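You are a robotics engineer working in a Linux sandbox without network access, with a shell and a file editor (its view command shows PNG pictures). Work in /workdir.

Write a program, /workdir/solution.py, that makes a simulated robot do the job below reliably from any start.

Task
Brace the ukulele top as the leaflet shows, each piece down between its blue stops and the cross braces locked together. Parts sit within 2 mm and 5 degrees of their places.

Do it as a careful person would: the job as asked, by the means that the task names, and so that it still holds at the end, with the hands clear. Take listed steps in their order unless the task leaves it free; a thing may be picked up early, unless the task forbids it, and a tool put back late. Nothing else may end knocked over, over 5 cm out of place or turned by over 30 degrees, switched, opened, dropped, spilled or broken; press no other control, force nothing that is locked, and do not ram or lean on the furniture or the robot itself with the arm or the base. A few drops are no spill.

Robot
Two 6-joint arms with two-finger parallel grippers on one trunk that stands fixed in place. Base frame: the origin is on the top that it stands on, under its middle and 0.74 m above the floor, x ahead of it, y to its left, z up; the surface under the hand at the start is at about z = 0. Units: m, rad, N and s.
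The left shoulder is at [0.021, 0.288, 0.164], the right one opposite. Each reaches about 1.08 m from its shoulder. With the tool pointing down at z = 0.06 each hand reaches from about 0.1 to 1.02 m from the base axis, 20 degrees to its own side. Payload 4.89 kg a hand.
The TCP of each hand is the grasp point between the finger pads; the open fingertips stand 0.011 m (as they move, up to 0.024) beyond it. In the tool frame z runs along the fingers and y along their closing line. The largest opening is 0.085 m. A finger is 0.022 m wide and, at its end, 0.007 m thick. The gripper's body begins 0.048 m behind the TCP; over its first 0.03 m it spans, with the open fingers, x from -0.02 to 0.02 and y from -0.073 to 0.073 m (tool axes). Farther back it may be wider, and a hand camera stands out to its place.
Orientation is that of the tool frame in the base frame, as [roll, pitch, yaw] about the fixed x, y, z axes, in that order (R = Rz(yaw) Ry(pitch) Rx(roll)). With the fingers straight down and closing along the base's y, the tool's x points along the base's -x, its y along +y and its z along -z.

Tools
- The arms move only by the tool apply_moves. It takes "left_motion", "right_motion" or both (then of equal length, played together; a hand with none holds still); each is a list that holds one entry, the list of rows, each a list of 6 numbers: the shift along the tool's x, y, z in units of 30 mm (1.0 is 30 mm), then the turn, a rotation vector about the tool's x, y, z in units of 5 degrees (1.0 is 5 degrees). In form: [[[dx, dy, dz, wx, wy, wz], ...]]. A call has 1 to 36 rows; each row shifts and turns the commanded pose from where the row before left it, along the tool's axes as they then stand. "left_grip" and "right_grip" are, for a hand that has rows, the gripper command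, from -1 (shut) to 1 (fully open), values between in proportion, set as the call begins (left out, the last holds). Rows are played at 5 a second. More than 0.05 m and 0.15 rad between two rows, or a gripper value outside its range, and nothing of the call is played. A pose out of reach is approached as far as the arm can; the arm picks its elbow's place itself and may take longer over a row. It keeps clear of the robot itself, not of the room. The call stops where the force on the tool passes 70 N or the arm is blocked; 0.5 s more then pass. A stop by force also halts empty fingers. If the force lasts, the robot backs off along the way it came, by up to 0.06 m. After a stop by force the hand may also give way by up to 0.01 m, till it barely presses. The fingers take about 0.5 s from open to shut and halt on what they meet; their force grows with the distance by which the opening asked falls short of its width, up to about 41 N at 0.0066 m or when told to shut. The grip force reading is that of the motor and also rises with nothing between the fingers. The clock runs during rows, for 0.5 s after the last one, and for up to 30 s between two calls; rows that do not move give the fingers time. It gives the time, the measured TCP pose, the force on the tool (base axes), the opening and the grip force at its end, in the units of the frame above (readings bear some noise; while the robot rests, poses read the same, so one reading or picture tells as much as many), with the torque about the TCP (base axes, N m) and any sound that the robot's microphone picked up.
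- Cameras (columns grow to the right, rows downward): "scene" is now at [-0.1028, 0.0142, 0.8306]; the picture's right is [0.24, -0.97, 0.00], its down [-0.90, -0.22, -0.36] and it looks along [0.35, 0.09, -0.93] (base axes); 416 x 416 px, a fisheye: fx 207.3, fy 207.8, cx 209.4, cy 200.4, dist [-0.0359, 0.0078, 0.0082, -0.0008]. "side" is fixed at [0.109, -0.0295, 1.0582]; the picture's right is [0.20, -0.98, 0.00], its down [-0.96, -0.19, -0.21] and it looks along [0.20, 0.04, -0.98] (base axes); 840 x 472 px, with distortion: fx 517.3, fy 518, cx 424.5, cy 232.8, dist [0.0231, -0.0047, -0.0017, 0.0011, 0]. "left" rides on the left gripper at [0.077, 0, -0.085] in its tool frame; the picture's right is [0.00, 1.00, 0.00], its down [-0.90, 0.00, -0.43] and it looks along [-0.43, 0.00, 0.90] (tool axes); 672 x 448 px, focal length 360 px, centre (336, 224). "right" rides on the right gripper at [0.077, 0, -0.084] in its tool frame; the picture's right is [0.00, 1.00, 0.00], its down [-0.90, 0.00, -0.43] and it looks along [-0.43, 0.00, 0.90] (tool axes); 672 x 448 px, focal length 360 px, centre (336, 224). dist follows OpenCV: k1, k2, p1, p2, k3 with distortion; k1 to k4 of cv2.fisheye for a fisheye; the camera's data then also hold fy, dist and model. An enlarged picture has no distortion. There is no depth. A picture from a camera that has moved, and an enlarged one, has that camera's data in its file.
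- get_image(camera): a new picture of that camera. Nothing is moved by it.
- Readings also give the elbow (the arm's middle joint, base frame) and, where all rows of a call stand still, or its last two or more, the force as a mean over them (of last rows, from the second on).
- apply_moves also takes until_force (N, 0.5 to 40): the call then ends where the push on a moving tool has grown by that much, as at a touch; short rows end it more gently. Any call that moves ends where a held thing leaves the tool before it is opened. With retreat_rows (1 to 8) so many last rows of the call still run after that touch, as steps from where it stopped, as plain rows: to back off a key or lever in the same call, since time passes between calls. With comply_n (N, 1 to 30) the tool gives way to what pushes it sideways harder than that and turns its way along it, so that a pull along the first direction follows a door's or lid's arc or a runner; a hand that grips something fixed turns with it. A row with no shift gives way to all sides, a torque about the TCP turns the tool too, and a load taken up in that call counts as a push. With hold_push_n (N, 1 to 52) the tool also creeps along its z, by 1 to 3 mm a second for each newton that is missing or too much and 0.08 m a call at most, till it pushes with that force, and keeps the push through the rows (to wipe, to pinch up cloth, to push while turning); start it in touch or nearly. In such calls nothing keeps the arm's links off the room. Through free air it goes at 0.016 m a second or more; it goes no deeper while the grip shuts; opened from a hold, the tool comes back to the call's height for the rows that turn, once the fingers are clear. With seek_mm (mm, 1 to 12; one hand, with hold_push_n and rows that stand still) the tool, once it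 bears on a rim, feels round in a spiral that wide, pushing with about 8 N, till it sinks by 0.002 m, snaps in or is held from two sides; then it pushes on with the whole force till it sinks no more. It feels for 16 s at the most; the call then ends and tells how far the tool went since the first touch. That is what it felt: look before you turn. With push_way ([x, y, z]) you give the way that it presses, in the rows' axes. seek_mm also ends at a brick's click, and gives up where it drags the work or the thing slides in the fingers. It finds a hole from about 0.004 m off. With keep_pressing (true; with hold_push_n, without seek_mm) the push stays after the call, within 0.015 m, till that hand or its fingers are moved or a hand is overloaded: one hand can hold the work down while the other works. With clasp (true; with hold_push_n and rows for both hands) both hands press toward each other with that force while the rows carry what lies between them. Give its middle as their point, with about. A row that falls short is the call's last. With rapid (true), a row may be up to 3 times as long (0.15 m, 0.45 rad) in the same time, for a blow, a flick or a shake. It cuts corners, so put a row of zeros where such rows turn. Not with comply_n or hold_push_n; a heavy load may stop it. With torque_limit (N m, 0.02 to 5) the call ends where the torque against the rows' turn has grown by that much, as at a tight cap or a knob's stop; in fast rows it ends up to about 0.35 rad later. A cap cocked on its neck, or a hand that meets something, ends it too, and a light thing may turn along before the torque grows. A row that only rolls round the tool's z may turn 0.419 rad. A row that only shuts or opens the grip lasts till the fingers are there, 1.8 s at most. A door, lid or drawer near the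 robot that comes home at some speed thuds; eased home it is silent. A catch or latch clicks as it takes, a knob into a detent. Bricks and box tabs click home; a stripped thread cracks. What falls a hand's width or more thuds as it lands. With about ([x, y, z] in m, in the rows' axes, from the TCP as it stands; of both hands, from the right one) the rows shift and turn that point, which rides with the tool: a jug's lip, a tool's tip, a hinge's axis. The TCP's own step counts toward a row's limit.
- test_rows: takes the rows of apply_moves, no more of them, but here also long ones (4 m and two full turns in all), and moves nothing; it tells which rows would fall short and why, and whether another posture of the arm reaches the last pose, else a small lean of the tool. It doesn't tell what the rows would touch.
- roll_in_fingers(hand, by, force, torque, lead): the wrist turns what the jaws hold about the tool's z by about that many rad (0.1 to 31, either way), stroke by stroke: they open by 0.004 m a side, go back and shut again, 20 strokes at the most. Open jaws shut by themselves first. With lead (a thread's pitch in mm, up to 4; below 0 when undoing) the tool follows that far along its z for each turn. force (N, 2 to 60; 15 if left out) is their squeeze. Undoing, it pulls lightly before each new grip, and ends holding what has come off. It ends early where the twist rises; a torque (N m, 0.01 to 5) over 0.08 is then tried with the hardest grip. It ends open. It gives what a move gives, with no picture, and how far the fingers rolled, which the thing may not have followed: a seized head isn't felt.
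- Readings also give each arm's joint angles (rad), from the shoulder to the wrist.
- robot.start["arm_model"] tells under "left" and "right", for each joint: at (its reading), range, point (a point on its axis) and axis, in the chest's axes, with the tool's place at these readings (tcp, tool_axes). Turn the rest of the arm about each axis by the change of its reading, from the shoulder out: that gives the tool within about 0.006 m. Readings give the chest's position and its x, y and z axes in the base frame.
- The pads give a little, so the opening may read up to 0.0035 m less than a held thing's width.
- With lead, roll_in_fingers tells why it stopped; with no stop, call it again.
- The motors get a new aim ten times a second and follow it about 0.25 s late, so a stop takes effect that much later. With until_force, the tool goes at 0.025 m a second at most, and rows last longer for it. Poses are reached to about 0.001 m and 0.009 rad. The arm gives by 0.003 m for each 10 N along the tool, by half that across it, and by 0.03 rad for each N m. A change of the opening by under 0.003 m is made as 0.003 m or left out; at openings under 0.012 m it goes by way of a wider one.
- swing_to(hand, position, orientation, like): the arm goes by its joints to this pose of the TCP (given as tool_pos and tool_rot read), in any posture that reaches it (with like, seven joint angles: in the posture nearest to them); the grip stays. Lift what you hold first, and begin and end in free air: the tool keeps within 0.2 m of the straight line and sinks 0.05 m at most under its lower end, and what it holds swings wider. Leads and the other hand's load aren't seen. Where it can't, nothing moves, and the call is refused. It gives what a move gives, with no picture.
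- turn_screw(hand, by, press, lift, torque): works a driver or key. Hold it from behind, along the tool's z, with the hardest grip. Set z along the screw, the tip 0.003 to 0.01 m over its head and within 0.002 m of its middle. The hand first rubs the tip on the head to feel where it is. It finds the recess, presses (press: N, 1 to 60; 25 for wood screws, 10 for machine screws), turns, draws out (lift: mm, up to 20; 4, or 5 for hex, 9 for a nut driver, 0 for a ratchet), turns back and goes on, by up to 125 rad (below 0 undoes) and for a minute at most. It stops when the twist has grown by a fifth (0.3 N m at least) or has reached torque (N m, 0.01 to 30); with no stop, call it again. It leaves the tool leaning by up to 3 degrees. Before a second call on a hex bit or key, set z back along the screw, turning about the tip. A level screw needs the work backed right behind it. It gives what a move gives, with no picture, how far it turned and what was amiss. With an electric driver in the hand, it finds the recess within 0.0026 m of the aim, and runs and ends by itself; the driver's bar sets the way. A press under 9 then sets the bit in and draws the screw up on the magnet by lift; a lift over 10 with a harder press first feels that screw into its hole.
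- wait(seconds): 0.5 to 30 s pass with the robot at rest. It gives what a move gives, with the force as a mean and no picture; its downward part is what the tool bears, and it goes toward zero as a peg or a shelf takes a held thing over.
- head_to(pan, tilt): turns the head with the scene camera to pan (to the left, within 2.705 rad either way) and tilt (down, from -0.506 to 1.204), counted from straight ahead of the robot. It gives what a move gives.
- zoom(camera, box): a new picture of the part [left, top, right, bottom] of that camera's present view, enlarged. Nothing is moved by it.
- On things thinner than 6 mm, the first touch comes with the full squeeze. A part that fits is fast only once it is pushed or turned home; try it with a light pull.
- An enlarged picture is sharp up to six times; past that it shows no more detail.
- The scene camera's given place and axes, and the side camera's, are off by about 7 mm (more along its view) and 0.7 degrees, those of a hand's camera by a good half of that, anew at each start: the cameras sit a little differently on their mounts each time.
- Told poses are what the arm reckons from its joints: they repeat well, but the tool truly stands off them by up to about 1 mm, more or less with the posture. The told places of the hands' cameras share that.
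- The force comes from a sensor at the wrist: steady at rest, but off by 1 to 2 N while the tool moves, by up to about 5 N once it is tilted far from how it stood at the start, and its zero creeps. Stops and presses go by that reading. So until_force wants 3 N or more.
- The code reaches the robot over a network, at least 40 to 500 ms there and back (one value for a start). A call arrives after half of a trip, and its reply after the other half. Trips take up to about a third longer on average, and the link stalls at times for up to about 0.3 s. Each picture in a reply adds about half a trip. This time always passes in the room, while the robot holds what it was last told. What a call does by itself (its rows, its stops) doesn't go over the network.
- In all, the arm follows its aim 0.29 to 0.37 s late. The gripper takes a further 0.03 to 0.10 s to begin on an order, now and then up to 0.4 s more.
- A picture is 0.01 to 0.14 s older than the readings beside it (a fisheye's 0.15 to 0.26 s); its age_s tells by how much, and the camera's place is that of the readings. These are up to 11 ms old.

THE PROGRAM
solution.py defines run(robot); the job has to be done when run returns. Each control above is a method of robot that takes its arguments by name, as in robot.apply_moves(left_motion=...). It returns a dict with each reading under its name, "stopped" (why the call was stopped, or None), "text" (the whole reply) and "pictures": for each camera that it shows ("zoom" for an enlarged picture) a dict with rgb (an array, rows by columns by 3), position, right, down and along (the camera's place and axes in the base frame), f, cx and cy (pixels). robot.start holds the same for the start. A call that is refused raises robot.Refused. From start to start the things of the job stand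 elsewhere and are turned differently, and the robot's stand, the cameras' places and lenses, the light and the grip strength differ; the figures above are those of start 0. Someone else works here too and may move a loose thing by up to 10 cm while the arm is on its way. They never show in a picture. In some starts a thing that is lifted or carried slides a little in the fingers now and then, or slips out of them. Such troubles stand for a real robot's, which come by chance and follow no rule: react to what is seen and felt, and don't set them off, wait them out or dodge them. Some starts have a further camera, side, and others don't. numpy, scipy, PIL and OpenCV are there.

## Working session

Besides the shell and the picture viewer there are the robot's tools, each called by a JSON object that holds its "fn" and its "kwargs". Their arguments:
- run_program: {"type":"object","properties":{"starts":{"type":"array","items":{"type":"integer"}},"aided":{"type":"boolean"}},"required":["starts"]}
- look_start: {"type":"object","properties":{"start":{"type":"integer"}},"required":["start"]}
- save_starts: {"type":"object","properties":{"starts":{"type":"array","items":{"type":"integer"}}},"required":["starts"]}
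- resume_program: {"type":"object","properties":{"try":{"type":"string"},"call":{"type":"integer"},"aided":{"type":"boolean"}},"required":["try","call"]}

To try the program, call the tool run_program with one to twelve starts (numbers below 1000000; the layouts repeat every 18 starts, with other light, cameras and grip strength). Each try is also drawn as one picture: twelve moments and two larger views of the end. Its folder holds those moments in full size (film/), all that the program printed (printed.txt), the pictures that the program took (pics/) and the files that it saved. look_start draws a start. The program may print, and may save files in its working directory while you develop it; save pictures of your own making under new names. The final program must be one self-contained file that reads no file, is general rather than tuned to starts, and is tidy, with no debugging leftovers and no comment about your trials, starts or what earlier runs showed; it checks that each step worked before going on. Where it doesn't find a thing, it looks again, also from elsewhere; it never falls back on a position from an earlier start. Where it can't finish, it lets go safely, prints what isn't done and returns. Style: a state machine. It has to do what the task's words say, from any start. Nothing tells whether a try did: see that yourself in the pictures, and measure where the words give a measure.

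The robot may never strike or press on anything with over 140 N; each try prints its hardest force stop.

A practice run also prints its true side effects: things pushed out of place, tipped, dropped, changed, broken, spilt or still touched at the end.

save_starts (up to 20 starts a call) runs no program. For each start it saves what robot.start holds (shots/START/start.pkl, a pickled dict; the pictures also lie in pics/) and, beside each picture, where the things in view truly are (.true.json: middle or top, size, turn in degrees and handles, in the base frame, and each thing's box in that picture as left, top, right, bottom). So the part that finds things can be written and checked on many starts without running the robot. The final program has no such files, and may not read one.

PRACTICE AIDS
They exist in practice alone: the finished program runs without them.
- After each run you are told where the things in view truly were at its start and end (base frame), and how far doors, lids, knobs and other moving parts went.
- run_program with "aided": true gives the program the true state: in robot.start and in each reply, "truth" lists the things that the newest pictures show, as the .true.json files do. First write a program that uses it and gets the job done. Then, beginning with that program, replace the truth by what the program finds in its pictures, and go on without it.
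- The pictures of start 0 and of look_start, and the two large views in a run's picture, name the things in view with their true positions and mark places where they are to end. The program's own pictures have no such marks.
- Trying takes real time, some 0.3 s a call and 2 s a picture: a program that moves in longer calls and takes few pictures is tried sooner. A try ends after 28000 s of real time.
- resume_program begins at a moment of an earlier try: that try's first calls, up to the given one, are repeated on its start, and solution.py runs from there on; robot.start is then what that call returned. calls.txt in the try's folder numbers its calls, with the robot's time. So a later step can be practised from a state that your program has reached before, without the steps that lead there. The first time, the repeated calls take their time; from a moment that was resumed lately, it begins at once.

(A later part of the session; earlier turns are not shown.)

```bash
cd /workdir && cat src/25_work.py src/30_vision.py
```

```text
# ---------------------------------------------------------------- the kit

TOP_HEIGHT = 0.0208     # the ukulele top's upper face above the table
STOP_HEIGHT = 0.006
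NOTCH_AT, NOTCH_WIDTH, SCALLOP, BRACE_END = -23, 9.3, 32, 7.5       # millimetres

TABLE = box(-300, 1000, -900, 900, -50, 0)
BOARD = box(-173, 167, -132, 132, -21, 0)
WALL = box(-1200, 1200, 425, 700, -50, 900)     # behind the bench, in the board's frame
LEAFLET_WIDTH, LEAFLET_LEAN = 420, math.atan2(134, 265)
LEAFLET = loft((0, -10, 193, -215, 215), (270, 126, 137, -215, 215))
PLATE_REST = pair(box(16, 24, -20, 20, -9, 0))

Grip = collections.namedtuple("Grip", "pose width depth cost")


class Part:
    """One piece of the kit. Its frame has x along it and the origin in the middle of its foot.

    `at` is where it was last seen, or None; `foot` is how high above the table it is laid out.
    """

    def __init__(self, name, wood, size, place, foot=0.0, notch=None):
        self.name, self.wood, self.foot, self.notch = name, wood, foot, notch
        self.brace = wood == "spruce"
        self.size = np.array(size) * MM
        self.middle = pose(z=self.size[2] / 2)
        self.blank, self.body = self.shape(*size, None), self.shape(*size, notch)
        self.place = pose(place[0] * MM, place[1] * MM, 0, place[2] * DEG)
        self.stops = pair(self.stop(*size[:2])).at(self.place)
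        self.grips = list(self.list_grips())
        self.at, self.done, self.miss, self.tries = None, False, None, 0

    def shape(self, length, width, height, notch):
        end, side = length / 2, width / 2
        if not self.brace:
            return box(-end, end, -side, side, 0, height)

        def stretch(x0, x1):
            flat = np.clip((x0, x1), SCALLOP - end, end - SCALLOP)
            return loft((0, x0, x1, -side, side), (BRACE_END, x0, x1, -side, side), (height, *flat, -side, side))

        if not notch:
            return stretch(-end, end)
        x0, x1, z = NOTCH_AT - NOTCH_WIDTH / 2, NOTCH_AT + NOTCH_WIDTH / 2, 0 if notch == "up" else height / 2
        return stretch(-end, x0) + stretch(x1, end) + box(x0, x1, -side, side, z, z + height / 2)

    @staticmethod
    def stop(length, width):
        end, side = length / 2 + 0.5, width / 2 + 0.5
        bars = [(end, end + 5, -side - 5, side + 5),
                (end - 8.5, end, side, side + 5), (end - 8.5, end, -side - 5, -side)]
        return sum((loft((0, x0, x1, y0, y1), (4.1, x0, x1, y0, y1), (5.9, x0 + 1.8, x1 - 1.8, y0 + 1.8, y1 - 1.8))
                    for x0, x1, y0, y1 in bars), NOTHING)

    def extent(self, T):
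        """The part's size along the axes in which it has this square pose."""
        return abs(T[:3, :3] @ self.size)

    def turned(self, rotation):
        return self.middle @ rotation @ inverse(self.middle)

    def lies(self):
        """Each way in which it can rest on a level face, with its longer side along x."""
        found = {}
        for rotation in RIGHT_ANGLES:
            length, width, height = self.extent(rotation)
            if length > width and height < min(4.5 * width, 0.06):
                key = rotation[2, 2], rotation[2, 1]
                found.setdefault(key if self.brace else height, pose(z=height / 2) @ rotation @ inverse(self.middle))
        return list(found.values())

    def slots(self):
        """Its place on the board in each of the ways round that come to the same."""
        turns = [R for R in RIGHT_ANGLES if abs(R.diagonal()).all()]
        if self.brace:
            turns = [R for R in turns if R[2, 2] > 0 and (R[0, 0] > 0 or not self.notch)]
        return [self.place @ self.turned(R) for R in turns]

    def list_grips(self):
        """Tool poses, in the part's frame, that hold it and show its near end to the camera."""
        shifts = np.array([0, 8, -8, 18, -18, 30, 45]) * MM
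        for rotation, shift, lean in itertools.product(RIGHT_ANGLES, shifts, (0, 0.25, -0.25, 0.5, -0.5)):
            length, width, height = self.extent(rotation.T)
            spare = SCALLOP * MM if self.brace else 0.003
            if max(width, height) > 0.06 or length / 2 - shift > 0.084 or abs(shift) > length / 2 - spare:
                continue
            depth = min(0.022, height - np.clip(0.2 * height, 0.0012, 0.003))
            tips = twist(shift, 0, depth - height / 2 - 0.011 * abs(lean), ry=lean)
            T = backed(self.middle @ rotation @ tips, tip(width))
            cost = 3 * abs(shift) / length + 10 * width + 10 * abs(lean)
            if self.notch and abs(T[0, 3] - NOTCH_AT * MM) < 0.016:
                cost += 1.5
            yield Grip(T, width, depth, cost)

    def spine(self, T):
        """Points along the middle of the part lying at T."""
        return apply(T @ self.middle, np.linspace(-0.4, 0.4, 15)[:, None] * (self.size[0], 0, 0))

    def level_frame(self, T):
        """A level frame at the middle of the part lying at T, with x along its flatter long side."""
        along = T[:2, 0] if abs(T[2, 0]) < 0.7 else T[:2, 2]
        return pose(*(T @ self.middle)[:3, 3], math.atan2(along[1], along[0]))


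def kit():
    """The pieces in the leaflet's order. Places count from the crossing, x towards the tail."""
    half = -NOTCH_AT * math.sqrt(0.5)
    return [Part("bridge plate", "rosewood", (64, 24, 5), (74, 0, 90), foot=0.009),
            Part("lower cross brace", "spruce", (194, 8, 16), (half, half, 45), notch="up"),
            Part("upper cross brace", "spruce", (194, 8, 16), (half, -half, -45), notch="down"),
            Part("straight brace", "spruce", (140, 8, 15), (-102, 0, 90)),
            Part("end block", "mahogany", (52, 14, 58), (142, 0, 90)),
            Part("neck block", "mahogany", (44, 28, 52), (-144, 0, 90))]


# ---------------------------------------------------------------- seeing

# For each material the hue (degrees) and the strength of its tint against the grey table,
# as the four corners of a window that rises, holds and falls.
TINTS = {"stop": ((-160, -130, -70, -40), (0.02, 0.2, 0.7, 1.0)),
         "spruce": ((36, 49, 80, 100), (0.05, 0.48, 0.8, 1.0)),
         "mahogany": ((14, 22, 34, 42), (0.15, 0.48, 0.8, 1.0)),
         "rosewood": ((-12, 2, 21, 30), (0.04, 0.24, 0.44, 0.54))}
MOUNT_DOUBT = (3, 3, 7, 0.4, 0.4, 0.4)      # how far a camera may sit off its told place (mm, degrees)
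SWAY = 0.15 * DEG                           # how far its aim may differ from posture to posture


class Lens:
    """What is learnt about one hand camera: the error of its mount and the table's tint in it."""

    def __init__(self):
        self.mount, self.tint = pose(), None


class Sight:
    """A hand camera in one place. `own` are the fingers that stand in its way."""

    def __init__(self, picture, lens, own):
        self.lens, self.own = lens, own
        self.f, self.centre = picture["f"], np.array([picture["cx"], picture["cy"]])
        self.size = np.array(picture["rgb"].shape[1::-1])
        self.told = pose(*picture["position"]) @ spanned(picture["right"], picture["down"])

    @property
    def eye(self):
        return self.told @ self.lens.mount

    def project(self, points):
        d = apply(inverse(self.eye), points)
        return self.centre + self.f * d[..., :2] / np.maximum(d[..., 2:], 0.01)

    def shows(self, points, hiders=NOTHING):
        """Which of the points are in the picture and not hidden."""
        uv, eye = self.project(points), self.eye[:3, 3]
        inside = ((uv > 3) & (uv < self.size - 4)).all(-1)
        return inside & ~self.own.hides(eye, points, 0.0025) & ~hiders.hides(eye, points, 0.001)


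class View(Sight):
    """One picture, with a map for each material of how much each pixel looks like it."""

    def __init__(self, picture, lens, own):
        super().__init__(picture, lens, own)
        self.rgb = cv2.GaussianBlur(picture["rgb"].astype(np.float32), (0, 0), 0.7)
        log = np.log(self.rgb + 6)
        tint = log[..., :2] - log[..., 1:]
        if lens.tint is None:
            lens.tint = table_tint(tint)
        red, yellow = np.moveaxis(tint - lens.tint, -1, 0)
        burnt = np.clip((self.rgb - 240) / 12, 0, 1)        # a channel at its limit hides part of the tint
        red, yellow = red + 0.1 * (burnt[..., 0] - burnt[..., 2]), yellow * (1 + 0.6 * burnt[..., 1])
        hue, strength = np.arctan2(yellow, red) / DEG, np.hypot(yellow, red)
        self.maps = {name: np.float32(np.interp(hue, hues, (0, 1, 1, 0)) * np.interp(strength, strengths, (0, 1, 1, 0)))
                     for name, (hues, strengths) in TINTS.items()}
        self.maps["rosewood"] = np.maximum(self.maps["rosewood"], np.clip(2 - self.rgb.max(-1) / 20, 0, 1))
        self.grey = strength < 0.15

    def sample(self, image, uv):
        uv = uv.astype(np.float32)
        flat = uv.reshape(len(uv), -1, 2)
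        out = cv2.remap(image, flat, None, cv2.INTER_LINEAR, borderMode=cv2.BORDER_REPLICATE)
        return out.reshape(uv.shape[:-1] + image.shape[2:])

    def plan(self, image, frame, shape, fill=0.0):
        """The image as it lies on the frame's x-y plane, a pixel to the millimetre."""
        K = np.array([[self.f, 0, self.centre[0]], [0, self.f, self.centre[1]], [0, 0, 1]])
        H = K @ (inverse(self.eye) @ frame)[:3, [0, 1, 3]] * [MM, MM, 1]
        return cv2.warpPerspective(image, H, shape, flags=cv2.INTER_LINEAR | cv2.WARP_INVERSE_MAP, borderValue=fill)

    def covered(self, body):
        """The pixels that the body covers."""
        mask = np.zeros(self.rgb.shape[:2], np.uint8)
        for uv in np.clip(self.project(body.corners), -4000, 4000):
            cv2.fillConvexPoly(mask, cv2.convexHull(np.int32(np.round(uv * 16))), 1, shift=4)
        return mask > 0

    def bare(self, body):
        """Whether there is nothing but table to be seen where the body would be."""
        return self.shows(body.points).all() and self.grey[self.covered(body)].mean() > 0.97

    def outline(self, body, hiders=NOTHING):
        """Points along the visible silhouette of the body, with its outward normals."""
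        points, normals = [np.zeros((0, 3))], [np.zeros((0, 2))]
        spacing = 2.5 * math.sqrt(self.f / 360)
        for corners, uv in zip(body.corners, self.project(body.corners)):
            if (uv.max(0) < 0).any() or (uv.min(0) > self.size).any():
                continue
            ring = cv2.convexHull(uv.astype(np.float32), returnPoints=False)[:, 0]
            for i, j in zip(ring, np.roll(ring, -1)):
                along = uv[j] - uv[i]
                length = norm(along)
                if length < 4:
                    continue
                t = np.linspace(2 / length, 1 - 2 / length, min(40, int(length / spacing) + 1))[:, None]
                points.append(corners[i] + t * (corners[j] - corners[i]))
                normals.append(np.tile([along[1], -along[0]], (len(t), 1)) / length)
        points, normals = np.vstack(points), np.vstack(normals)
        beyond = np.clip(np.round(self.project(points) + 2 * normals), 0, self.size - 1).astype(int)
        keep = self.shows(points, hiders) & ~self.covered(body)[beyond[:, 1], beyond[:, 0]]
        return points[keep], normals[keep]

    def edges(self, material, pixels, normals, reach):
        """How far along its normal from each pixel the material really ends, and how plainly."""
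        steps = np.arange(-reach - 2.5, reach + 2.6, 0.5)
        uv = pixels[:, None] + steps[:, None] * normals[:, None]
        rgb, share = self.sample(self.rgb, uv), self.sample(self.maps[material], uv)
        slope = norm(rgb[:, 6:-4] - rgb[:, 4:-6], axis=2)
        drop = np.clip(share[:, :-10] - share[:, 10:], 0, None)
        at = steps[5:-5]
        rows = np.arange(len(pixels))
        inside = np.minimum(share[:, :-10] / 0.75, 1) ** 3
        best = (np.sqrt(slope) * drop * inside * (1 - 0.3 * (at / reach) ** 2)).argmax(1)
        near = slope * (abs(at - at[best, None]) <= 1.5)
        near = np.clip(near - 0.6 * near.max(1, keepdims=True), 1e-9, None)
        return near @ at / near.sum(1), drop[rows, best]


def table_tint(tint):
    """The commonest of the greyish tints in a picture that is mostly table."""
    tint = tint[::3, ::3].reshape(-1, 2)
    middle = np.median(tint, 0)
    for radius in (0.15, 0.1, 0.07):
        middle = np.median(tint[norm(tint - middle, axis=1) < radius], 0)
    return middle


def fit(views, material, body, guess, doubt, reach, hiders=NOTHING, calibrate=False):
    """Moves a body until its silhouette lies on the material's edges in the views.

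    `doubt` tells how far the guess may be off along and about its own axes, in millimetres
    and degrees, and `reach` how far away an edge is first looked for. With `calibrate` the
    camera's mount is fitted too; otherwise views from several places may each be aimed a little amiss.
    Gives the pose and the share of the silhouette that was found on its worst side.
    """
    lens, T, sways = views[0].lens, guess, np.zeros((len(views), 2))
    units = np.array([MM] * 3 + [DEG] * 3)
    swaying = not calibrate and apart(views[0].told, views[-1].told) > 0.01
    doubts = np.r_[doubt * units, MOUNT_DOUBT * units * calibrate, np.full(sways.size, SWAY * swaying)]
    stiffness = 1 / (doubts + 1e-8) ** 2
    for shrink in (1, 0.6, 0.3, 0.15, 0.15):
        rows, misses, weights, spans = [], [], [], []
        for i, view in enumerate(views):
            eye = view.eye
            scale = view.f / apart(eye, T)
            span = max(2.5, reach * shrink * scale)
            points, normals = view.outline(body.at(T), hiders)
            if not len(points):
                continue
            miss, plain = view.edges(material, view.project(points) + view.f * sways[i], normals, span)
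            d = apply(inverse(eye), points)
            pull = np.c_[normals, -(normals * d[:, :2]).sum(1) / d[:, 2]] * view.f / d[:, 2:]
            own = pull @ eye[:3, :3].T @ T[:3, :3]
            sway = np.kron(np.eye(len(views))[i], view.f * normals)
            rows.append(np.hstack([own, np.cross(apply(inverse(T), points), own), -pull, -np.cross(d, pull), sway]))
            misses.append(miss)
            weights.append(np.clip(5 * plain - 0.5, 0, 1))
            spans.append(np.full(len(miss), max(0.6, 0.25 * MM * scale, 0.3 * span - 0.2)))
        if not rows:
            return guess, 0.0
        J, miss, weight, span = np.vstack(rows), *map(np.concatenate, (misses, weights, spans))
        strayed = np.r_[offset(guess, T), offset(pose(), lens.mount) * calibrate, sways.ravel()]
        step = np.zeros(len(doubts))
        for softness in (4, 2, 1, 1, 1):
            w = weight / (1 + ((miss - J @ step) / (span * softness)) ** 2) / (2 * span) ** 2
            step = np.linalg.solve(J.T * w @ J + np.diag(stiffness), J.T @ (w * miss) - stiffness * strayed)
        T = T @ twist(*step[:6])
        lens.mount = lens.mount @ twist(*step[6:12] * calibrate)
        sways += step[12:].reshape(-1, 2)
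    found = (weight > 0.3) & (abs(miss - J @ step) < np.maximum(2, 1.5 * MM * norm(J[:, :3], axis=1)))
    facing = np.round(np.arctan2(J[:, 1], J[:, 0]) / (math.pi / 2)) % 4
    return T, min(found[facing == side].mean() for side in np.unique(facing))
```

```bash
cd /workdir && cat src/35_find.py src/40_arm.py
```

```text
# ---------------------------------------------------------------- finding

BENCH = pose(0.0, -0.6)
BENCH_SHAPE = (850, 1300)
RESTING, LEANING = (5, 5, 0.2, 0.05, 0.05, 5), (8, 8, 8, 8, 8, 5)


def find_board(view, parts):
    """The board's frame from the pattern of its blue stops, or None."""
    frame = raised(BENCH, TOP_HEIGHT + STOP_HEIGHT / 2)
    blue = np.uint8(view.plan(view.maps["stop"], frame, BENCH_SHAPE) > 0.3)
    _, _, stats, centres = cv2.connectedComponentsWithStats(cv2.dilate(blue, np.ones((3, 3))))
    area = stats[:, cv2.CC_STAT_AREA]
    seen = (centres[(area > 60) & (area < 1200)] * MM + frame[:2, 3]) @ [1, 1j]
    model = np.array([apply(p.place, np.array([s * p.size[0] / 2, 0, 0]))[:2] @ [1, 1j] for p in parts for s in (1, -1)])
    best, found = 7, None
    for (a, b), (p, q) in itertools.product(itertools.combinations(seen, 2), itertools.permutations(model, 2)):
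        if abs(a - b) < 0.12 or abs(abs(a - b) - abs(p - q)) > 0.006:
            continue
        turn = np.exp(1j * np.angle((a - b) / (p - q)))
        origin = (a + b - turn * (p + q)) / 2
        misses = abs((origin + turn * model)[:, None] - seen).min(1)
        score = np.clip(1 - (misses / 0.008) ** 2, 0, None).sum()
        if score > best:
            best, found = score, pose(origin.real, origin.imag, TOP_HEIGHT, np.angle(turn))
    return found


def find_footprints(view, material, size, level):
    """Frames at which a box of this size, standing at this level, fills a patch of the material."""
    length, width = np.round(size[:2] / MM).astype(int)
    share = np.where(view.covered(view.own), np.float32(0.4), view.maps[material])
    foot = np.minimum(*(view.plan(share, raised(BENCH, z), BENCH_SHAPE, 0.4) for z in (level, level + size[2])))
    ground = cv2.morphologyEx(foot, cv2.MORPH_OPEN, np.ones((width + 20, width + 20)))
    foot = (foot - ground) / (1.05 - ground)
    patches = cv2.dilate(np.uint8(foot > 0.45), np.ones((13, 13)))
    _, labels, stats, _ = cv2.connectedComponentsWithStats(patches)
    found = []
    for label, (left, top, w, h, area) in enumerate(stats):
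        if label == 0 or area < 0.7 * (length + 12) * (width + 12) or math.hypot(w, h) < length:
            continue
        side = min(500, int(math.hypot(w, h)) + 16)
        middle = BENCH @ pose((left + w / 2) * MM, (top + h / 2) * MM, level)
        for yaw in np.linspace(0, math.pi, max(36, length // 2), endpoint=False):
            frame = middle @ pose(yaw=yaw) @ pose(-side / 2 * MM, -side / 2 * MM)
            warp = (inverse(BENCH) @ frame)[:2, [0, 1, 3]] * [1, 1, 1 / MM]
            patch = cv2.warpAffine(foot, warp, (side, side), flags=cv2.INTER_LINEAR | cv2.WARP_INVERSE_MAP)
            score = box_score(patch, length, width)
            peaks = (score > 0.3) & (score == cv2.dilate(score, np.ones((15, 15))))
            found += [(score[row, column], frame @ pose(column * MM, row * MM)) for row, column in np.argwhere(peaks)]
    ends = np.array([[-1, 0, 0], [1, 0, 0]]) * (size[0] / 2 + 0.006)
    frames = []
    for _, T in sorted(found, key=lambda f: -f[0]):
        if view.shows(apply(T, ends)).all() and all(apart(T, other) > 0.012 for other in frames):
            frames.append(T)
    return frames[:6]


def box_score(patch, length, width):
    """For each pixel, how well a rectangle centred there is filled inside and clear outside."""
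    def both(image, shift, axis):
        return np.roll(image, shift, axis), np.roll(image, -shift, axis)

    end = min(16, length // 3)
    inside = np.minimum(cv2.blur(patch, (length - 2, width - 2)),
                        np.minimum(*both(cv2.blur(patch, (end, width - 2)), (length - end) // 2 - 3, 1)))
    sides = np.maximum(*both(cv2.blur(patch, (length, 3)), width // 2 + 4, 0))
    ends = np.maximum(*both(cv2.blur(patch, (5, width)), length // 2 + 6, 1))
    return inside - 0.8 * np.maximum(sides, ends)


def find_leaflet(view, board):
    """The frame at the middle of the standing leaflet's front edge, or None."""
    white = np.log(view.rgb.min(-1) + 6)
    white[view.covered(view.own + BOARD.at(board))] = np.nan

    def rise(image, axis):
        step = np.roll(image, -4, axis) - np.roll(image, 4, axis)
        return np.nan_to_num(np.clip(step / 0.15, -1, 1))

    best = (0.35, None)
    for yaw in np.arange(-30, 31) * DEG:
        frame = pose(*board[:2, 3], 0, yaw) @ pose(0.1, -0.5)
        score = cv2.blur(rise(view.plan(white, frame, (450, 1000), np.nan), 1), (5, LEAFLET_WIDTH))
        row, column = np.unravel_index(score.argmax(), score.shape)
        if score[row, column] > best[0]:
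            best = (score[row, column], frame @ pose(column * MM, row * MM))
    if best[1] is None:
        return None
    face = best[1] @ twist(y=-0.4, ry=LEAFLET_LEAN - math.pi / 2)
    sides = rise(view.plan(white, face, (280, 800), np.nan), 0).mean(1)
    score = np.minimum(sides[:-LEAFLET_WIDTH], -sides[LEAFLET_WIDTH:])
    return best[1] @ pose(y=(score.argmax() + LEAFLET_WIDTH / 2) * MM - 0.4) if score.max() > 0.25 else None


def fit_part(views, part, T, doubt, reach, hiders, frame=None):
    """Fits the part near the pose T. The doubt counts along the frame's axes, or along level ones."""
    frame = part.level_frame(T) if frame is None else frame
    inner = inverse(frame) @ T
    frame, support = fit(views, part.wood, part.blank.at(inner), frame, doubt, reach, hiders)
    return frame @ inner, support


def resting_height(part, T, board):
    """The height of the face that the part, in this place, most likely rests on."""
    below = part.blank.at(at_height(T, 0.0))
    if below.clearance(BOARD.at(at_height(board, 0.01))) < 0:
        return TOP_HEIGHT
    return min((0.0, part.foot), key=lambda z: abs(z - part.blank.at(T).points[:, 2].min()))


def sight_part(view, part, board, ruled_out, known, hiders):
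    """The likeliest pose of the part in this view, or None.

    It is not looked for at the places ruled out, nor where the known pieces are seen.
    """
    best, found, taken = 0.4, None, np.float32(view.covered(known))
    for lie, level in itertools.product(part.lies(), {0.0, part.foot, TOP_HEIGHT}):
        size = part.extent(lie)
        if part.brace:
            size[2] = BRACE_END * MM
        for frame in find_footprints(view, part.wood, size, level):
            seed, spine = frame @ lie, part.spine(frame @ lie)
            free = view.shows(spine, hiders) * (1 - view.sample(taken, view.project(spine)))
            if free.mean() < 0.6 or any(apart(seed @ part.middle, T) < 0.02 for T in ruled_out):
                continue
            oddness = 0.1 * (level != resting_height(part, seed, board)) + 0.1 * (lie[2, 2] < 0.5)
            for doubt, reach, odder in ((RESTING, 0.004, 0.0), (LEANING, 0.007, 0.2)):
                T, support = fit_part([view], part, seed, doubt, reach, hiders)
                score = support - oddness - odder - 0.05 * (level < part.foot)
                if score > best:
                    best, found = score, T
    return found


def measure_part(views, part, board, hiders):
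    """The part's pose from views of two sides, however it lies, and the support for it."""
    fits = []
    for lie, yaw in itertools.product(part.lies(), (0,) if part.brace else (0, math.pi / 2)):
        T = part.level_frame(part.at) @ pose(z=-part.extent(lie)[2] / 2, yaw=yaw) @ lie
        for reach in (0.012, 0.004):
            T, support = fit_part(views, part, T, LEANING, reach, hiders)
        fits.append((support - 0.2, T, support))
        frame = part.level_frame(T)
        square = squared(inverse(frame) @ T)
        height = resting_height(part, T, board) + part.extent(square)[2] / 2
        T = at_height(frame, height) @ square @ inverse(part.middle)
        T, support = fit_part(views, part, T, RESTING, 0.004, hiders)
        fits.append((support - 0.05 * (square[2, 2] < 0.5), T, support))
    return max(fits, key=lambda f: f[0])[1:]


def is_gone(view, part, hiders):
    """Whether the view shows that the part is not where it was."""
    points = part.spine(part.at)
    points = points[view.shows(points, hiders)]
    return len(points) > 5 and view.sample(view.maps[part.wood], view.project(points)).mean() < 0.25


def notch_seen(view, part, T):
    """How plainly the view shows a gap where this part, lying at T, has its notch."""
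    gap = box(NOTCH_AT - 3, NOTCH_AT + 3, -4, 4, 0, 16)
    window = view.covered(gap.at(T)) & ~view.covered(part.body.at(T) + view.own)
    window = cv2.erode(np.uint8(window), np.ones((3, 3))) > 0
    return 1 - float(np.quantile(view.maps[part.wood][window], 0.4)) if window.sum() > 20 else 0.0


# ---------------------------------------------------------------- moving

TRAVEL = 0.33           # height at which an empty hand passes over everything on the bench
ELBOW_ROOM = 0.255      # how near to its own base an arm can bring its wrist
BASE_ROOM, TRUNK_ROOM, OTHER_ARM_ROOM = 0.17, 0.16, 0.31        # how near to these its tool may come
WALL_ROOM = 0.12        # how far from the wall the hand may turn freely


class Setback(Exception):
    """A step did not work out."""


class Unreachable(Setback):
    """The robot says that a move would fall short. Nothing has moved."""


class Arm:
    """One arm with its gripper and camera. `board` is the board's frame as this arm finds it."""

    def __init__(self, robot, name, side):
        self.robot, self.name, self.side = robot, name, side
        self.readings, self.lens = robot.start, Lens()
        model = robot.start["arm_model"][name]
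        self.real = [i for i, axis in enumerate(model["axis"]) if norm(axis) > 0.5]
        self.zero = np.array(model["at"])[self.real]
        self.limits = np.array(model["range"])[self.real]
        self.pivots = np.array(model["point"])[self.real] + robot.start["chest position"]
        self.axes = np.array(model["axis"])[self.real]
        self.axes /= norm(self.axes, axis=1)[:, None]
        self.home = self.tool
        self.first_picture = robot.start["pictures"][name]
        self.board, self.barred = None, []

    def read(self, key):
        return np.array(self.readings[f"{self.name}_{key}"])

    @property
    def tool(self):
        T = pose(*self.read("tool_pos"))
        T[:3, :3] = Rotation.from_euler("xyz", self.read("tool_rot")).as_matrix()
        return T

    @property
    def opening(self):
        return float(np.clip(self.read("grip_width"), 0, WIDE_OPEN).round(4))

    @property
    def holding(self):
        return self.opening > 0.004 and self.read("grip_force") > 10

    def forward(self, q):
        T, pivots, axes = pose(), [], []
        for pivot, axis, angle in zip(self.pivots, self.axes, q - self.zero):
            pivots.append(apply(T, pivot))
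            axes.append(T[:3, :3] @ axis)
            step = twist(0, 0, 0, *(axis * angle))
            step[:3, 3] = pivot - step[:3, :3] @ pivot
            T = T @ step
        return T @ self.home, np.array(pivots), np.array(axes)

    def solve(self, goal):
        """The joint angles for this tool pose in the arm's usual posture, or None."""
        q = self.zero.copy()
        q[5] += wrap(heading(goal) - heading(self.home)) * self.axes[5, 2]
        for _ in range(40):
            T, pivots, axes = self.forward(q)
            miss = offset(T, goal)
            if norm(miss) < 3e-4:
                q[5] = wrap(q[5])
                return q
            J = np.hstack([np.cross(axes, T[:3, 3] - pivots) @ T[:3, :3], axes @ T[:3, :3]]).T
            step = np.linalg.solve(J.T @ J + 1e-5 * np.eye(6), J.T @ miss)
            q = q + step * min(1, 0.3 / abs(step).max())
        return None

    def outwards(self, T):
        """Where the wrist is, seen from above the arm's base."""
        return backed(T, 0.22)[:2, 3] - self.pivots[0, :2]

    def radius(self, T):
        return norm(self.outwards(T))

    def reaches(self, goal):
        bases = self.pivots[0, :2] * np.array([[1, 1], [0, 0], [1, -1]])
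        if (self.radius(goal) < ELBOW_ROOM or any(norm(offset(T, goal) * [1, 1, 0.2, 0.1, 0.1, 0.1]) < 0.04 for T in self.barred)
                or (norm(goal[:2, 3] - bases, axis=1) < (BASE_ROOM, TRUNK_ROOM, OTHER_ARM_ROOM)).any()):
            return False
        q = self.solve(goal)
        return q is not None and bool(((q > self.limits[:, 0] + 0.05) & (q < self.limits[:, 1] - 0.05)).all())

    def turn(self, start, goal):
        """The change of heading between two poses, the way round that the wrist allows."""
        turn = wrap(heading(goal) - heading(start))
        a, b = self.solve(start), self.solve(goal)
        if a is None or b is None:
            return turn
        by_joints = (b - a)[[0, 5]] @ self.axes[[0, 5], 2]
        return by_joints + wrap(turn - by_joints)

    def line(self, start, goal, pace):
        """Eased poses along the straight line, bent round the arm's own base."""
        turn = self.turn(start, goal)
        lean = offset(pose(yaw=turn) @ start, goal)[3:]
        n = math.ceil(max(apart(start, goal) / pace, (abs(turn) + norm(lean)) / 0.13)) + 2
        steps = np.minimum(np.minimum(np.arange(n), np.arange(n)[::-1]) * 0.4 + 0.3, 1)
        nearest, path = min(ELBOW_ROOM, self.radius(start), self.radius(goal)), []
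        for t in np.cumsum(steps) / steps.sum():
            T = pose(yaw=turn * t) @ start @ twist(0, 0, 0, *(lean * t))
            T[:3, 3] = start[:3, 3] + t * (goal[:3, 3] - start[:3, 3])
            T[:2, 3] += self.outwards(T) * max(0, nearest / self.radius(T) - 1)
            path.append(T)
        return path

    def path(self, goals, pace):
        poses = [self.tool]
        for goal in goals:
            if norm(offset(poses[-1], goal)) > 1e-5:
                poses += self.line(poses[-1], goal, pace)
        return poses[1:] or poses

    def rows(self, path):
        return [(offset(a, b) / ([0.03] * 3 + [5 * DEG] * 3)).tolist() for a, b in zip([self.tool] + path, path)]

    def test(self, *goals):
        """Asks the robot whether it can go through the goals, and bars the last one if it cannot."""
        path = self.path(goals, 0.04)
        rows = self.rows(path[::-math.ceil(len(path) / 36)][::-1])
        answer = self.robot.test_rows(**{self.name + "_motion": [rows]})["text"]
        if "every row is in reach" not in answer:
            self.barred.append(goals[-1])
            raise Unreachable(answer)

    def play(self, path, opening=None, **options):
        """Sends the poses as rows. Tells whether a touch that was asked for ended them."""
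        if opening is not None:
            options[self.name + "_grip"] = float(np.clip(2 * opening / WIDE_OPEN - 1, -1, 1))
        rows = self.rows(path)
        for first in range(0, len(rows), 36):
            self.readings = self.robot.apply_moves(**{self.name + "_motion": [rows[first:first + 36]]}, **options)
            stopped = self.readings["stopped"] or ("out of reach" in self.readings["text"] and "out of reach")
            if stopped and "until_force" in options and "force on the tool" in stopped:
                return True
            if stopped:
                raise Setback(stopped)
        return False

    def go(self, *goals, opening=None, pace=0.04):
        """Moves through the goals in free air."""
        path = self.path(goals, pace)
        self.play(path + [path[-1]] * 2, opening)

    def off_wall(self, T):
        """The pose, drawn back from the wall if it is too near for the hand to turn."""
        if self.board is None:
            return T
        lack = apply(inverse(self.board), T[:3, 3])[1] + WALL_ROOM - WALL.points[:, 1].min()
        return pose(*-max(0, lack) * self.board[:3, 1]) @ T

    def travel(self, goal, opening=None):
        """Takes the empty hand up, over the bench and down to the goal."""
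        if opening is not None and self.tool[2, 3] < 0.12:
            self.go(at_height(self.tool, 0.15))
        start, end = (at_height(T, max(TRAVEL, T[2, 3])) for T in (self.tool, goal))
        goals = start, self.off_wall(start), self.off_wall(end), end, goal
        self.test(*goals)
        self.go(*goals, opening=opening)

    def park(self):
        spot = hanging(0.45, 0.5 * self.side, 0.36, math.pi)
        if apart(self.tool, spot) > 0.01:
            self.travel(spot)

    def feel(self, goal, force, pace=0.005):
        """Moves slowly towards the goal. Tells whether something was touched on the way."""
        return self.play(self.path([goal], pace), until_force=force)

    def settle(self, goal, point):
        """Brings the tool over the goal, above all this point of its frame.

        The arm leaves out very small steps, so each correction rides on a short lift.
        """
        for _ in range(5):
            turn = wrap(heading(goal) - heading(self.tool))
            miss = (apply(goal, point) - apply(self.tool, point))[:2]
            if norm(miss) < 0.00035 and abs(turn) < 0.4 * DEG:
                return
            pivot = pose(*apply(self.tool, point))
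            aim = pose(*miss) @ pivot @ pose(yaw=turn * (abs(turn) > 0.35 * DEG)) @ inverse(pivot) @ self.tool
            self.go(raised(aim, 0.004), aim, pace=0.004)

    def push(self, force):
        """Presses down while giving way sideways, then takes the load off again."""
        self.play([self.tool] * 8, hold_push_n=force, comply_n=1)
        self.play([raised(self.tool, 0.3 * MM * max(0, self.read("wrist_force")[2] - 1))] * 2)

    def grip(self, opening):
        self.play([self.tool] * 3, opening)

    def sight(self, T, opening):
        """What the camera would have before it with the tool at T."""
        sight = Sight(self.first_picture, self.lens, fingers(opening).at(T))
        sight.told = T @ inverse(self.home) @ sight.told
        return sight

    def look(self, at=None):
        """A new picture, enlarged round the given points if there are any."""
        here = self.sight(self.tool, self.opening)
        if at is None:
            picture = self.robot.get_image(camera=self.name)["pictures"][self.name]
        else:
            uv = here.project(at)
            half = min(0.5, ((np.ptp(uv, axis=0) / 2 + 25) / here.size).max()) * here.size
            middle = np.clip((uv.min(0) + uv.max(0)) / 2, half, here.size - half)
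            window = [int(v) for v in (*(middle - half), *(middle + half))]
            picture = self.robot.zoom(camera=self.name, box=window)["pictures"]["zoom"]
        return View(picture, self.lens, here.own)
```

```bash
cd /workdir && cat src/50_plan.py
```

```text
# ---------------------------------------------------------------- planning

Hold = collections.namedtuple("Hold", "arm grip")
Plan = collections.namedtuple("Plan", "cost first last meeting slot")
Plan.__doc__ = """Who picks a part up, who sets it down, where it changes hands and where it goes."""


class Bench:
    """What is known of the bench, and which holds and ways that leaves free."""

    def __init__(self, arms):
        self.arms, self.parts = arms, kit()
        self.stops = sum((part.stops for part in self.parts), NOTHING)
        self.board = None
        self.leaflet = self.plate_rest = NOTHING
        self.side_views, self.failed_picks = [], []

    def floor(self):
        return TABLE + BOARD.at(self.board) + self.plate_rest

    def pieces(self, *without):
        return sum((p.body.at(p.at) for p in self.parts if p.at is not None and p not in without), NOTHING)

    def obstacles(self, *without):
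        return self.pieces(*without) + self.leaflet + (self.stops + WALL).at(self.board)

    def crowding(self, body, *without):
        """A cost for how narrowly the body fits in, or None if it does not."""
        floor = self.floor()
        if body.clearance(floor) < 0:
            return None
        room = body.clearance(self.obstacles(*without) + floor.at(pose(z=-0.008)))
        return 4 * max(0, 1 - room / 0.008) ** 2 if room > 0.002 else None

    def picks(self, part, *away):
        """The holds by which the part can be lifted, with their costs."""
        lifted = part.body.at(raised(part.at, 0.006)) + part.body.at(raised(part.at, 0.016))
        if lifted.clearance(self.pieces(part, *away)) < -0.002:
            return
        for grip in part.grips:
            T = part.at @ grip.pose
            crowding = self.crowding(hand_room(grip.width, PICK_PLAY).at(T), part, *away) if T[2, 2] < -0.65 else None
            for arm in self.arms if crowding is not None else ():
                if all(map(arm.reaches, (T, backed(T, 0.09), at_height(backed(T, 0.09), TRAVEL)))):
                    across = 10 * max(0, arm.side * (self.board[1, 3] - T[1, 3]))
                    outwards = 20 * max(0, abs((T @ pose(0.1))[1, 3]) - 0.42)
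                    failed = sum(a is arm and norm(offset(T, F) * ([1] * 3 + [0.02] * 3)) < 0.008 for a, F in self.failed_picks)
                    yield grip.cost + crowding + across + outwards + 10 * (1 + T[2, 2]) + 2 * failed, Hold(arm, grip)

    def slots(self, part, hold, *away):
        """The ways round in which the part, so held, goes into its place, with their costs."""
        arm, grip = hold
        loose = self.pieces(part, *away, *(p for p in self.parts if p.done))
        for slot in part.slots():
            T = arm.board @ slot @ grip.pose
            if T[2, 2] < -0.99 and part.body.at(arm.board @ slot).clearance(loose) > 0.003 and arm.reaches(T):
                crowding = self.crowding(hand_room(grip.width, RELEASE_PLAY).at(T), part, *away)
                if crowding is not None:
                    yield crowding, slot

    def meeting(self, part, first, last):
        """A pose of the part at which one hand can give it to the other, or None."""
        ways = [hold.grip.pose[:3, 2] for hold in (first, last)]
        leans = [np.array([0, -hold.arm.side, -1]) / math.sqrt(2) for hold in (first, last)]
        turn = spanned(*leans) @ inverse(spanned(*ways)) @ inverse(part.middle)
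        body = part.body + sum((hand_room(h.grip.width, PICK_PLAY).at(h.grip.pose) for h in (first, last)), NOTHING)
        spots = itertools.product((0.33, 0.28), (-0.2, -0.1, 0.1, 0.2), (0.11, 0.14))
        for spot in sorted(spots, key=lambda s: s[2] + apart(pose(*s), part.at)):
            T = pose(*spot) @ turn
            if (body.at(T).clearance(self.obstacles(part) + self.floor()) > 0.02
                    and all(h.arm.reaches(backed(T @ h.grip.pose, by)) for h in (first, last) for by in (0, 0.09))):
                return T
        return None

    def relays(self, part, first):
        """The holds, a quarter turn round, by which the other hand can take the part over."""
        arm = next(arm for arm in self.arms if arm is not first.arm)
        giving = hand_room(first.grip.width, PICK_PLAY).at(first.grip.pose)
        for grip in part.grips:
            turn = inverse(first.grip.pose) @ grip.pose
            if abs(turn[0, 0]) > 0.5 > abs(turn[2, 2]):
                if giving.clearance(hand_room(grip.width, PICK_PLAY).at(grip.pose)) > 0.004:
                    yield Hold(arm, grip)

    def plan_relayed(self, part, picks, slots):
        plans = [Plan(cost + last.grip.cost + more, first, last, None, slot)
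                 for cost, first in picks[:12] for last in self.relays(part, first) for more, slot in slots(last)]
        for plan in sorted(plans, key=lambda plan: plan.cost):
            meeting = self.meeting(part, plan.first, plan.last)
            if meeting is not None:
                return plan._replace(meeting=meeting)
        return None

    def plan_placing(self, part, *away):
        """The best plan that puts the part in its place, if these other parts were away."""
        picks, plans = sorted(self.picks(part, *away), key=lambda pick: pick[0]), []
        for cost, hold in picks:
            for more, slot in self.slots(part, hold, *away):
                turn = hold.arm.turn(part.at @ hold.grip.pose, self.board @ slot @ hold.grip.pose)
                plans.append(Plan(cost + more + 0.15 * abs(turn), hold, hold, None, slot))
        if plans:
            return min(plans, key=lambda plan: plan.cost)
        return self.plan_relayed(part, picks, lambda hold: self.slots(part, hold, *away))

    def plan_aside(self, part, turn_over):
        """The best plan that lays the part on a free spot, on another face if that is asked for."""
        picks = sorted(self.picks(part), key=lambda pick: pick[0])
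        plan = self.plan_relayed(part, picks, lambda hold: [(0, None)]) if turn_over else None
        return plan or next((Plan(cost, hold, hold, None, None) for cost, hold in picks), None)

    def free_spot(self, part, arm, held):
        """A tool pose, near the hand, that stands the held part on bare table with room round it."""
        taken = self.obstacles(part) + BOARD.at(self.board) + self.plate_rest
        lean = squared(held) @ inverse(pose(*-held[:3, 3]) @ held)
        load = part.blank.at(held)
        z = load.at(lean).points[:, 2].max()
        spots = [pose(*self.board[:2, 3]) @ hanging(x, y, z, heading(arm.tool) + turn) @ lean
                 for x in np.arange(-0.22, 0.23, 0.02) for y in np.arange(-0.36, 0.37, 0.02)
                 for turn in np.arange(4) * math.pi / 2]
        spots.sort(key=lambda T: apart(T, arm.tool) + 0.05 * abs(wrap(heading(T) - heading(arm.tool))))
        for (room, within), T in itertools.product(((0.06, 0.25), (0.035, 0.25), (0.03, 1)), spots):
            if (apart(T, arm.tool) < within and load.at(T).clearance(taken) > room
                    and (PALM + fingers(WIDE_OPEN)).at(T).clearance(taken) > 0.01
                    and any(view.bare((load + fingers(WIDE_OPEN / 2)).at(T)) for view in self.side_views)
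                    and arm.reaches(T) and arm.reaches(hanging(*T[:3, 3], heading(T)))):
                return T
        raise Setback("there is no free spot on the table")

    def route(self, part, arm, held, goal):
        """The lowest way on which the held part and the hand pass clear of everything."""
        load = part.body.at(held) + PALM + fingers(arm.opening)
        obstacles, start = self.obstacles(part) + self.floor(), arm.tool
        tall = self.leaflet + WALL.at(self.board)
        room = min(0.015, 0.9 * min(load.at(T).clearance(tall) for T in (start, goal)))
        detours = [[], [pose(-0.06) @ start]] + [[pose(*(self.board - T)[:2, 3]) @ T] for T in (start, goal)]
        for height, detour in itertools.product(np.arange(max(start[2, 3], goal[2, 3]), 0.42, 0.008), detours):
            goals = [at_height(T, height) for T in (start, *detour, goal)]
            poses = (T for a, b in zip(goals, goals[1:]) for T in arm.line(a, b, 0.015))
            if all(load.at(T).clearance(obstacles) > room for T in poses) and all(map(arm.reaches, goals[1:-1])):
                return goals + [goal]
        raise Setback("there is no free way")

    def viewpoints(self, part):
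        """An arm and two poses from which it sees the whole part, as far apart as may be."""
        frame = at_height(part.level_frame(part.at), TRAVEL) @ pose(yaw=(0, 0.35, -0.35)[part.tries % 3])
        points, options = part.blank.at(part.at).points, []
        for arm, yaw in itertools.product(self.arms, np.arange(0, 4, 2 if part.brace else 1) * math.pi / 2):
            spots = []
            for y in (-0.21, -0.1, 0, 0.1, 0.21):
                row = (frame @ pose(yaw=yaw) @ hanging(x, y, 0, 0) for x in (0.04, 0.1, 0.16, 0.22))
                row = (T for T in row if T[0, 3] > 0.18 and arm.side * T[1, 3] > -0.3 and apart(T, arm.off_wall(T)) == 0
                       and arm.sight(T, arm.opening).shows(points, self.leaflet).all() and arm.reaches(T))
                spots += itertools.islice(row, 1)
            if len(spots) > 1:
                ends = sorted((spots[0], spots[-1]), key=lambda T: apart(T, arm.tool))
                across = max(0, arm.side * (self.board[1, 3] - part.at[1, 3]))
                far = sum(apart(T, frame) for T in ends)
                options.append((apart(*ends) - across - 0.5 * far - 0.01 * abs(arm.turn(arm.tool, ends[0])), arm, ends))
        if not options:
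            raise Setback("there is no clear view of it")
        return max(options, key=lambda option: option[0])[1:]
```

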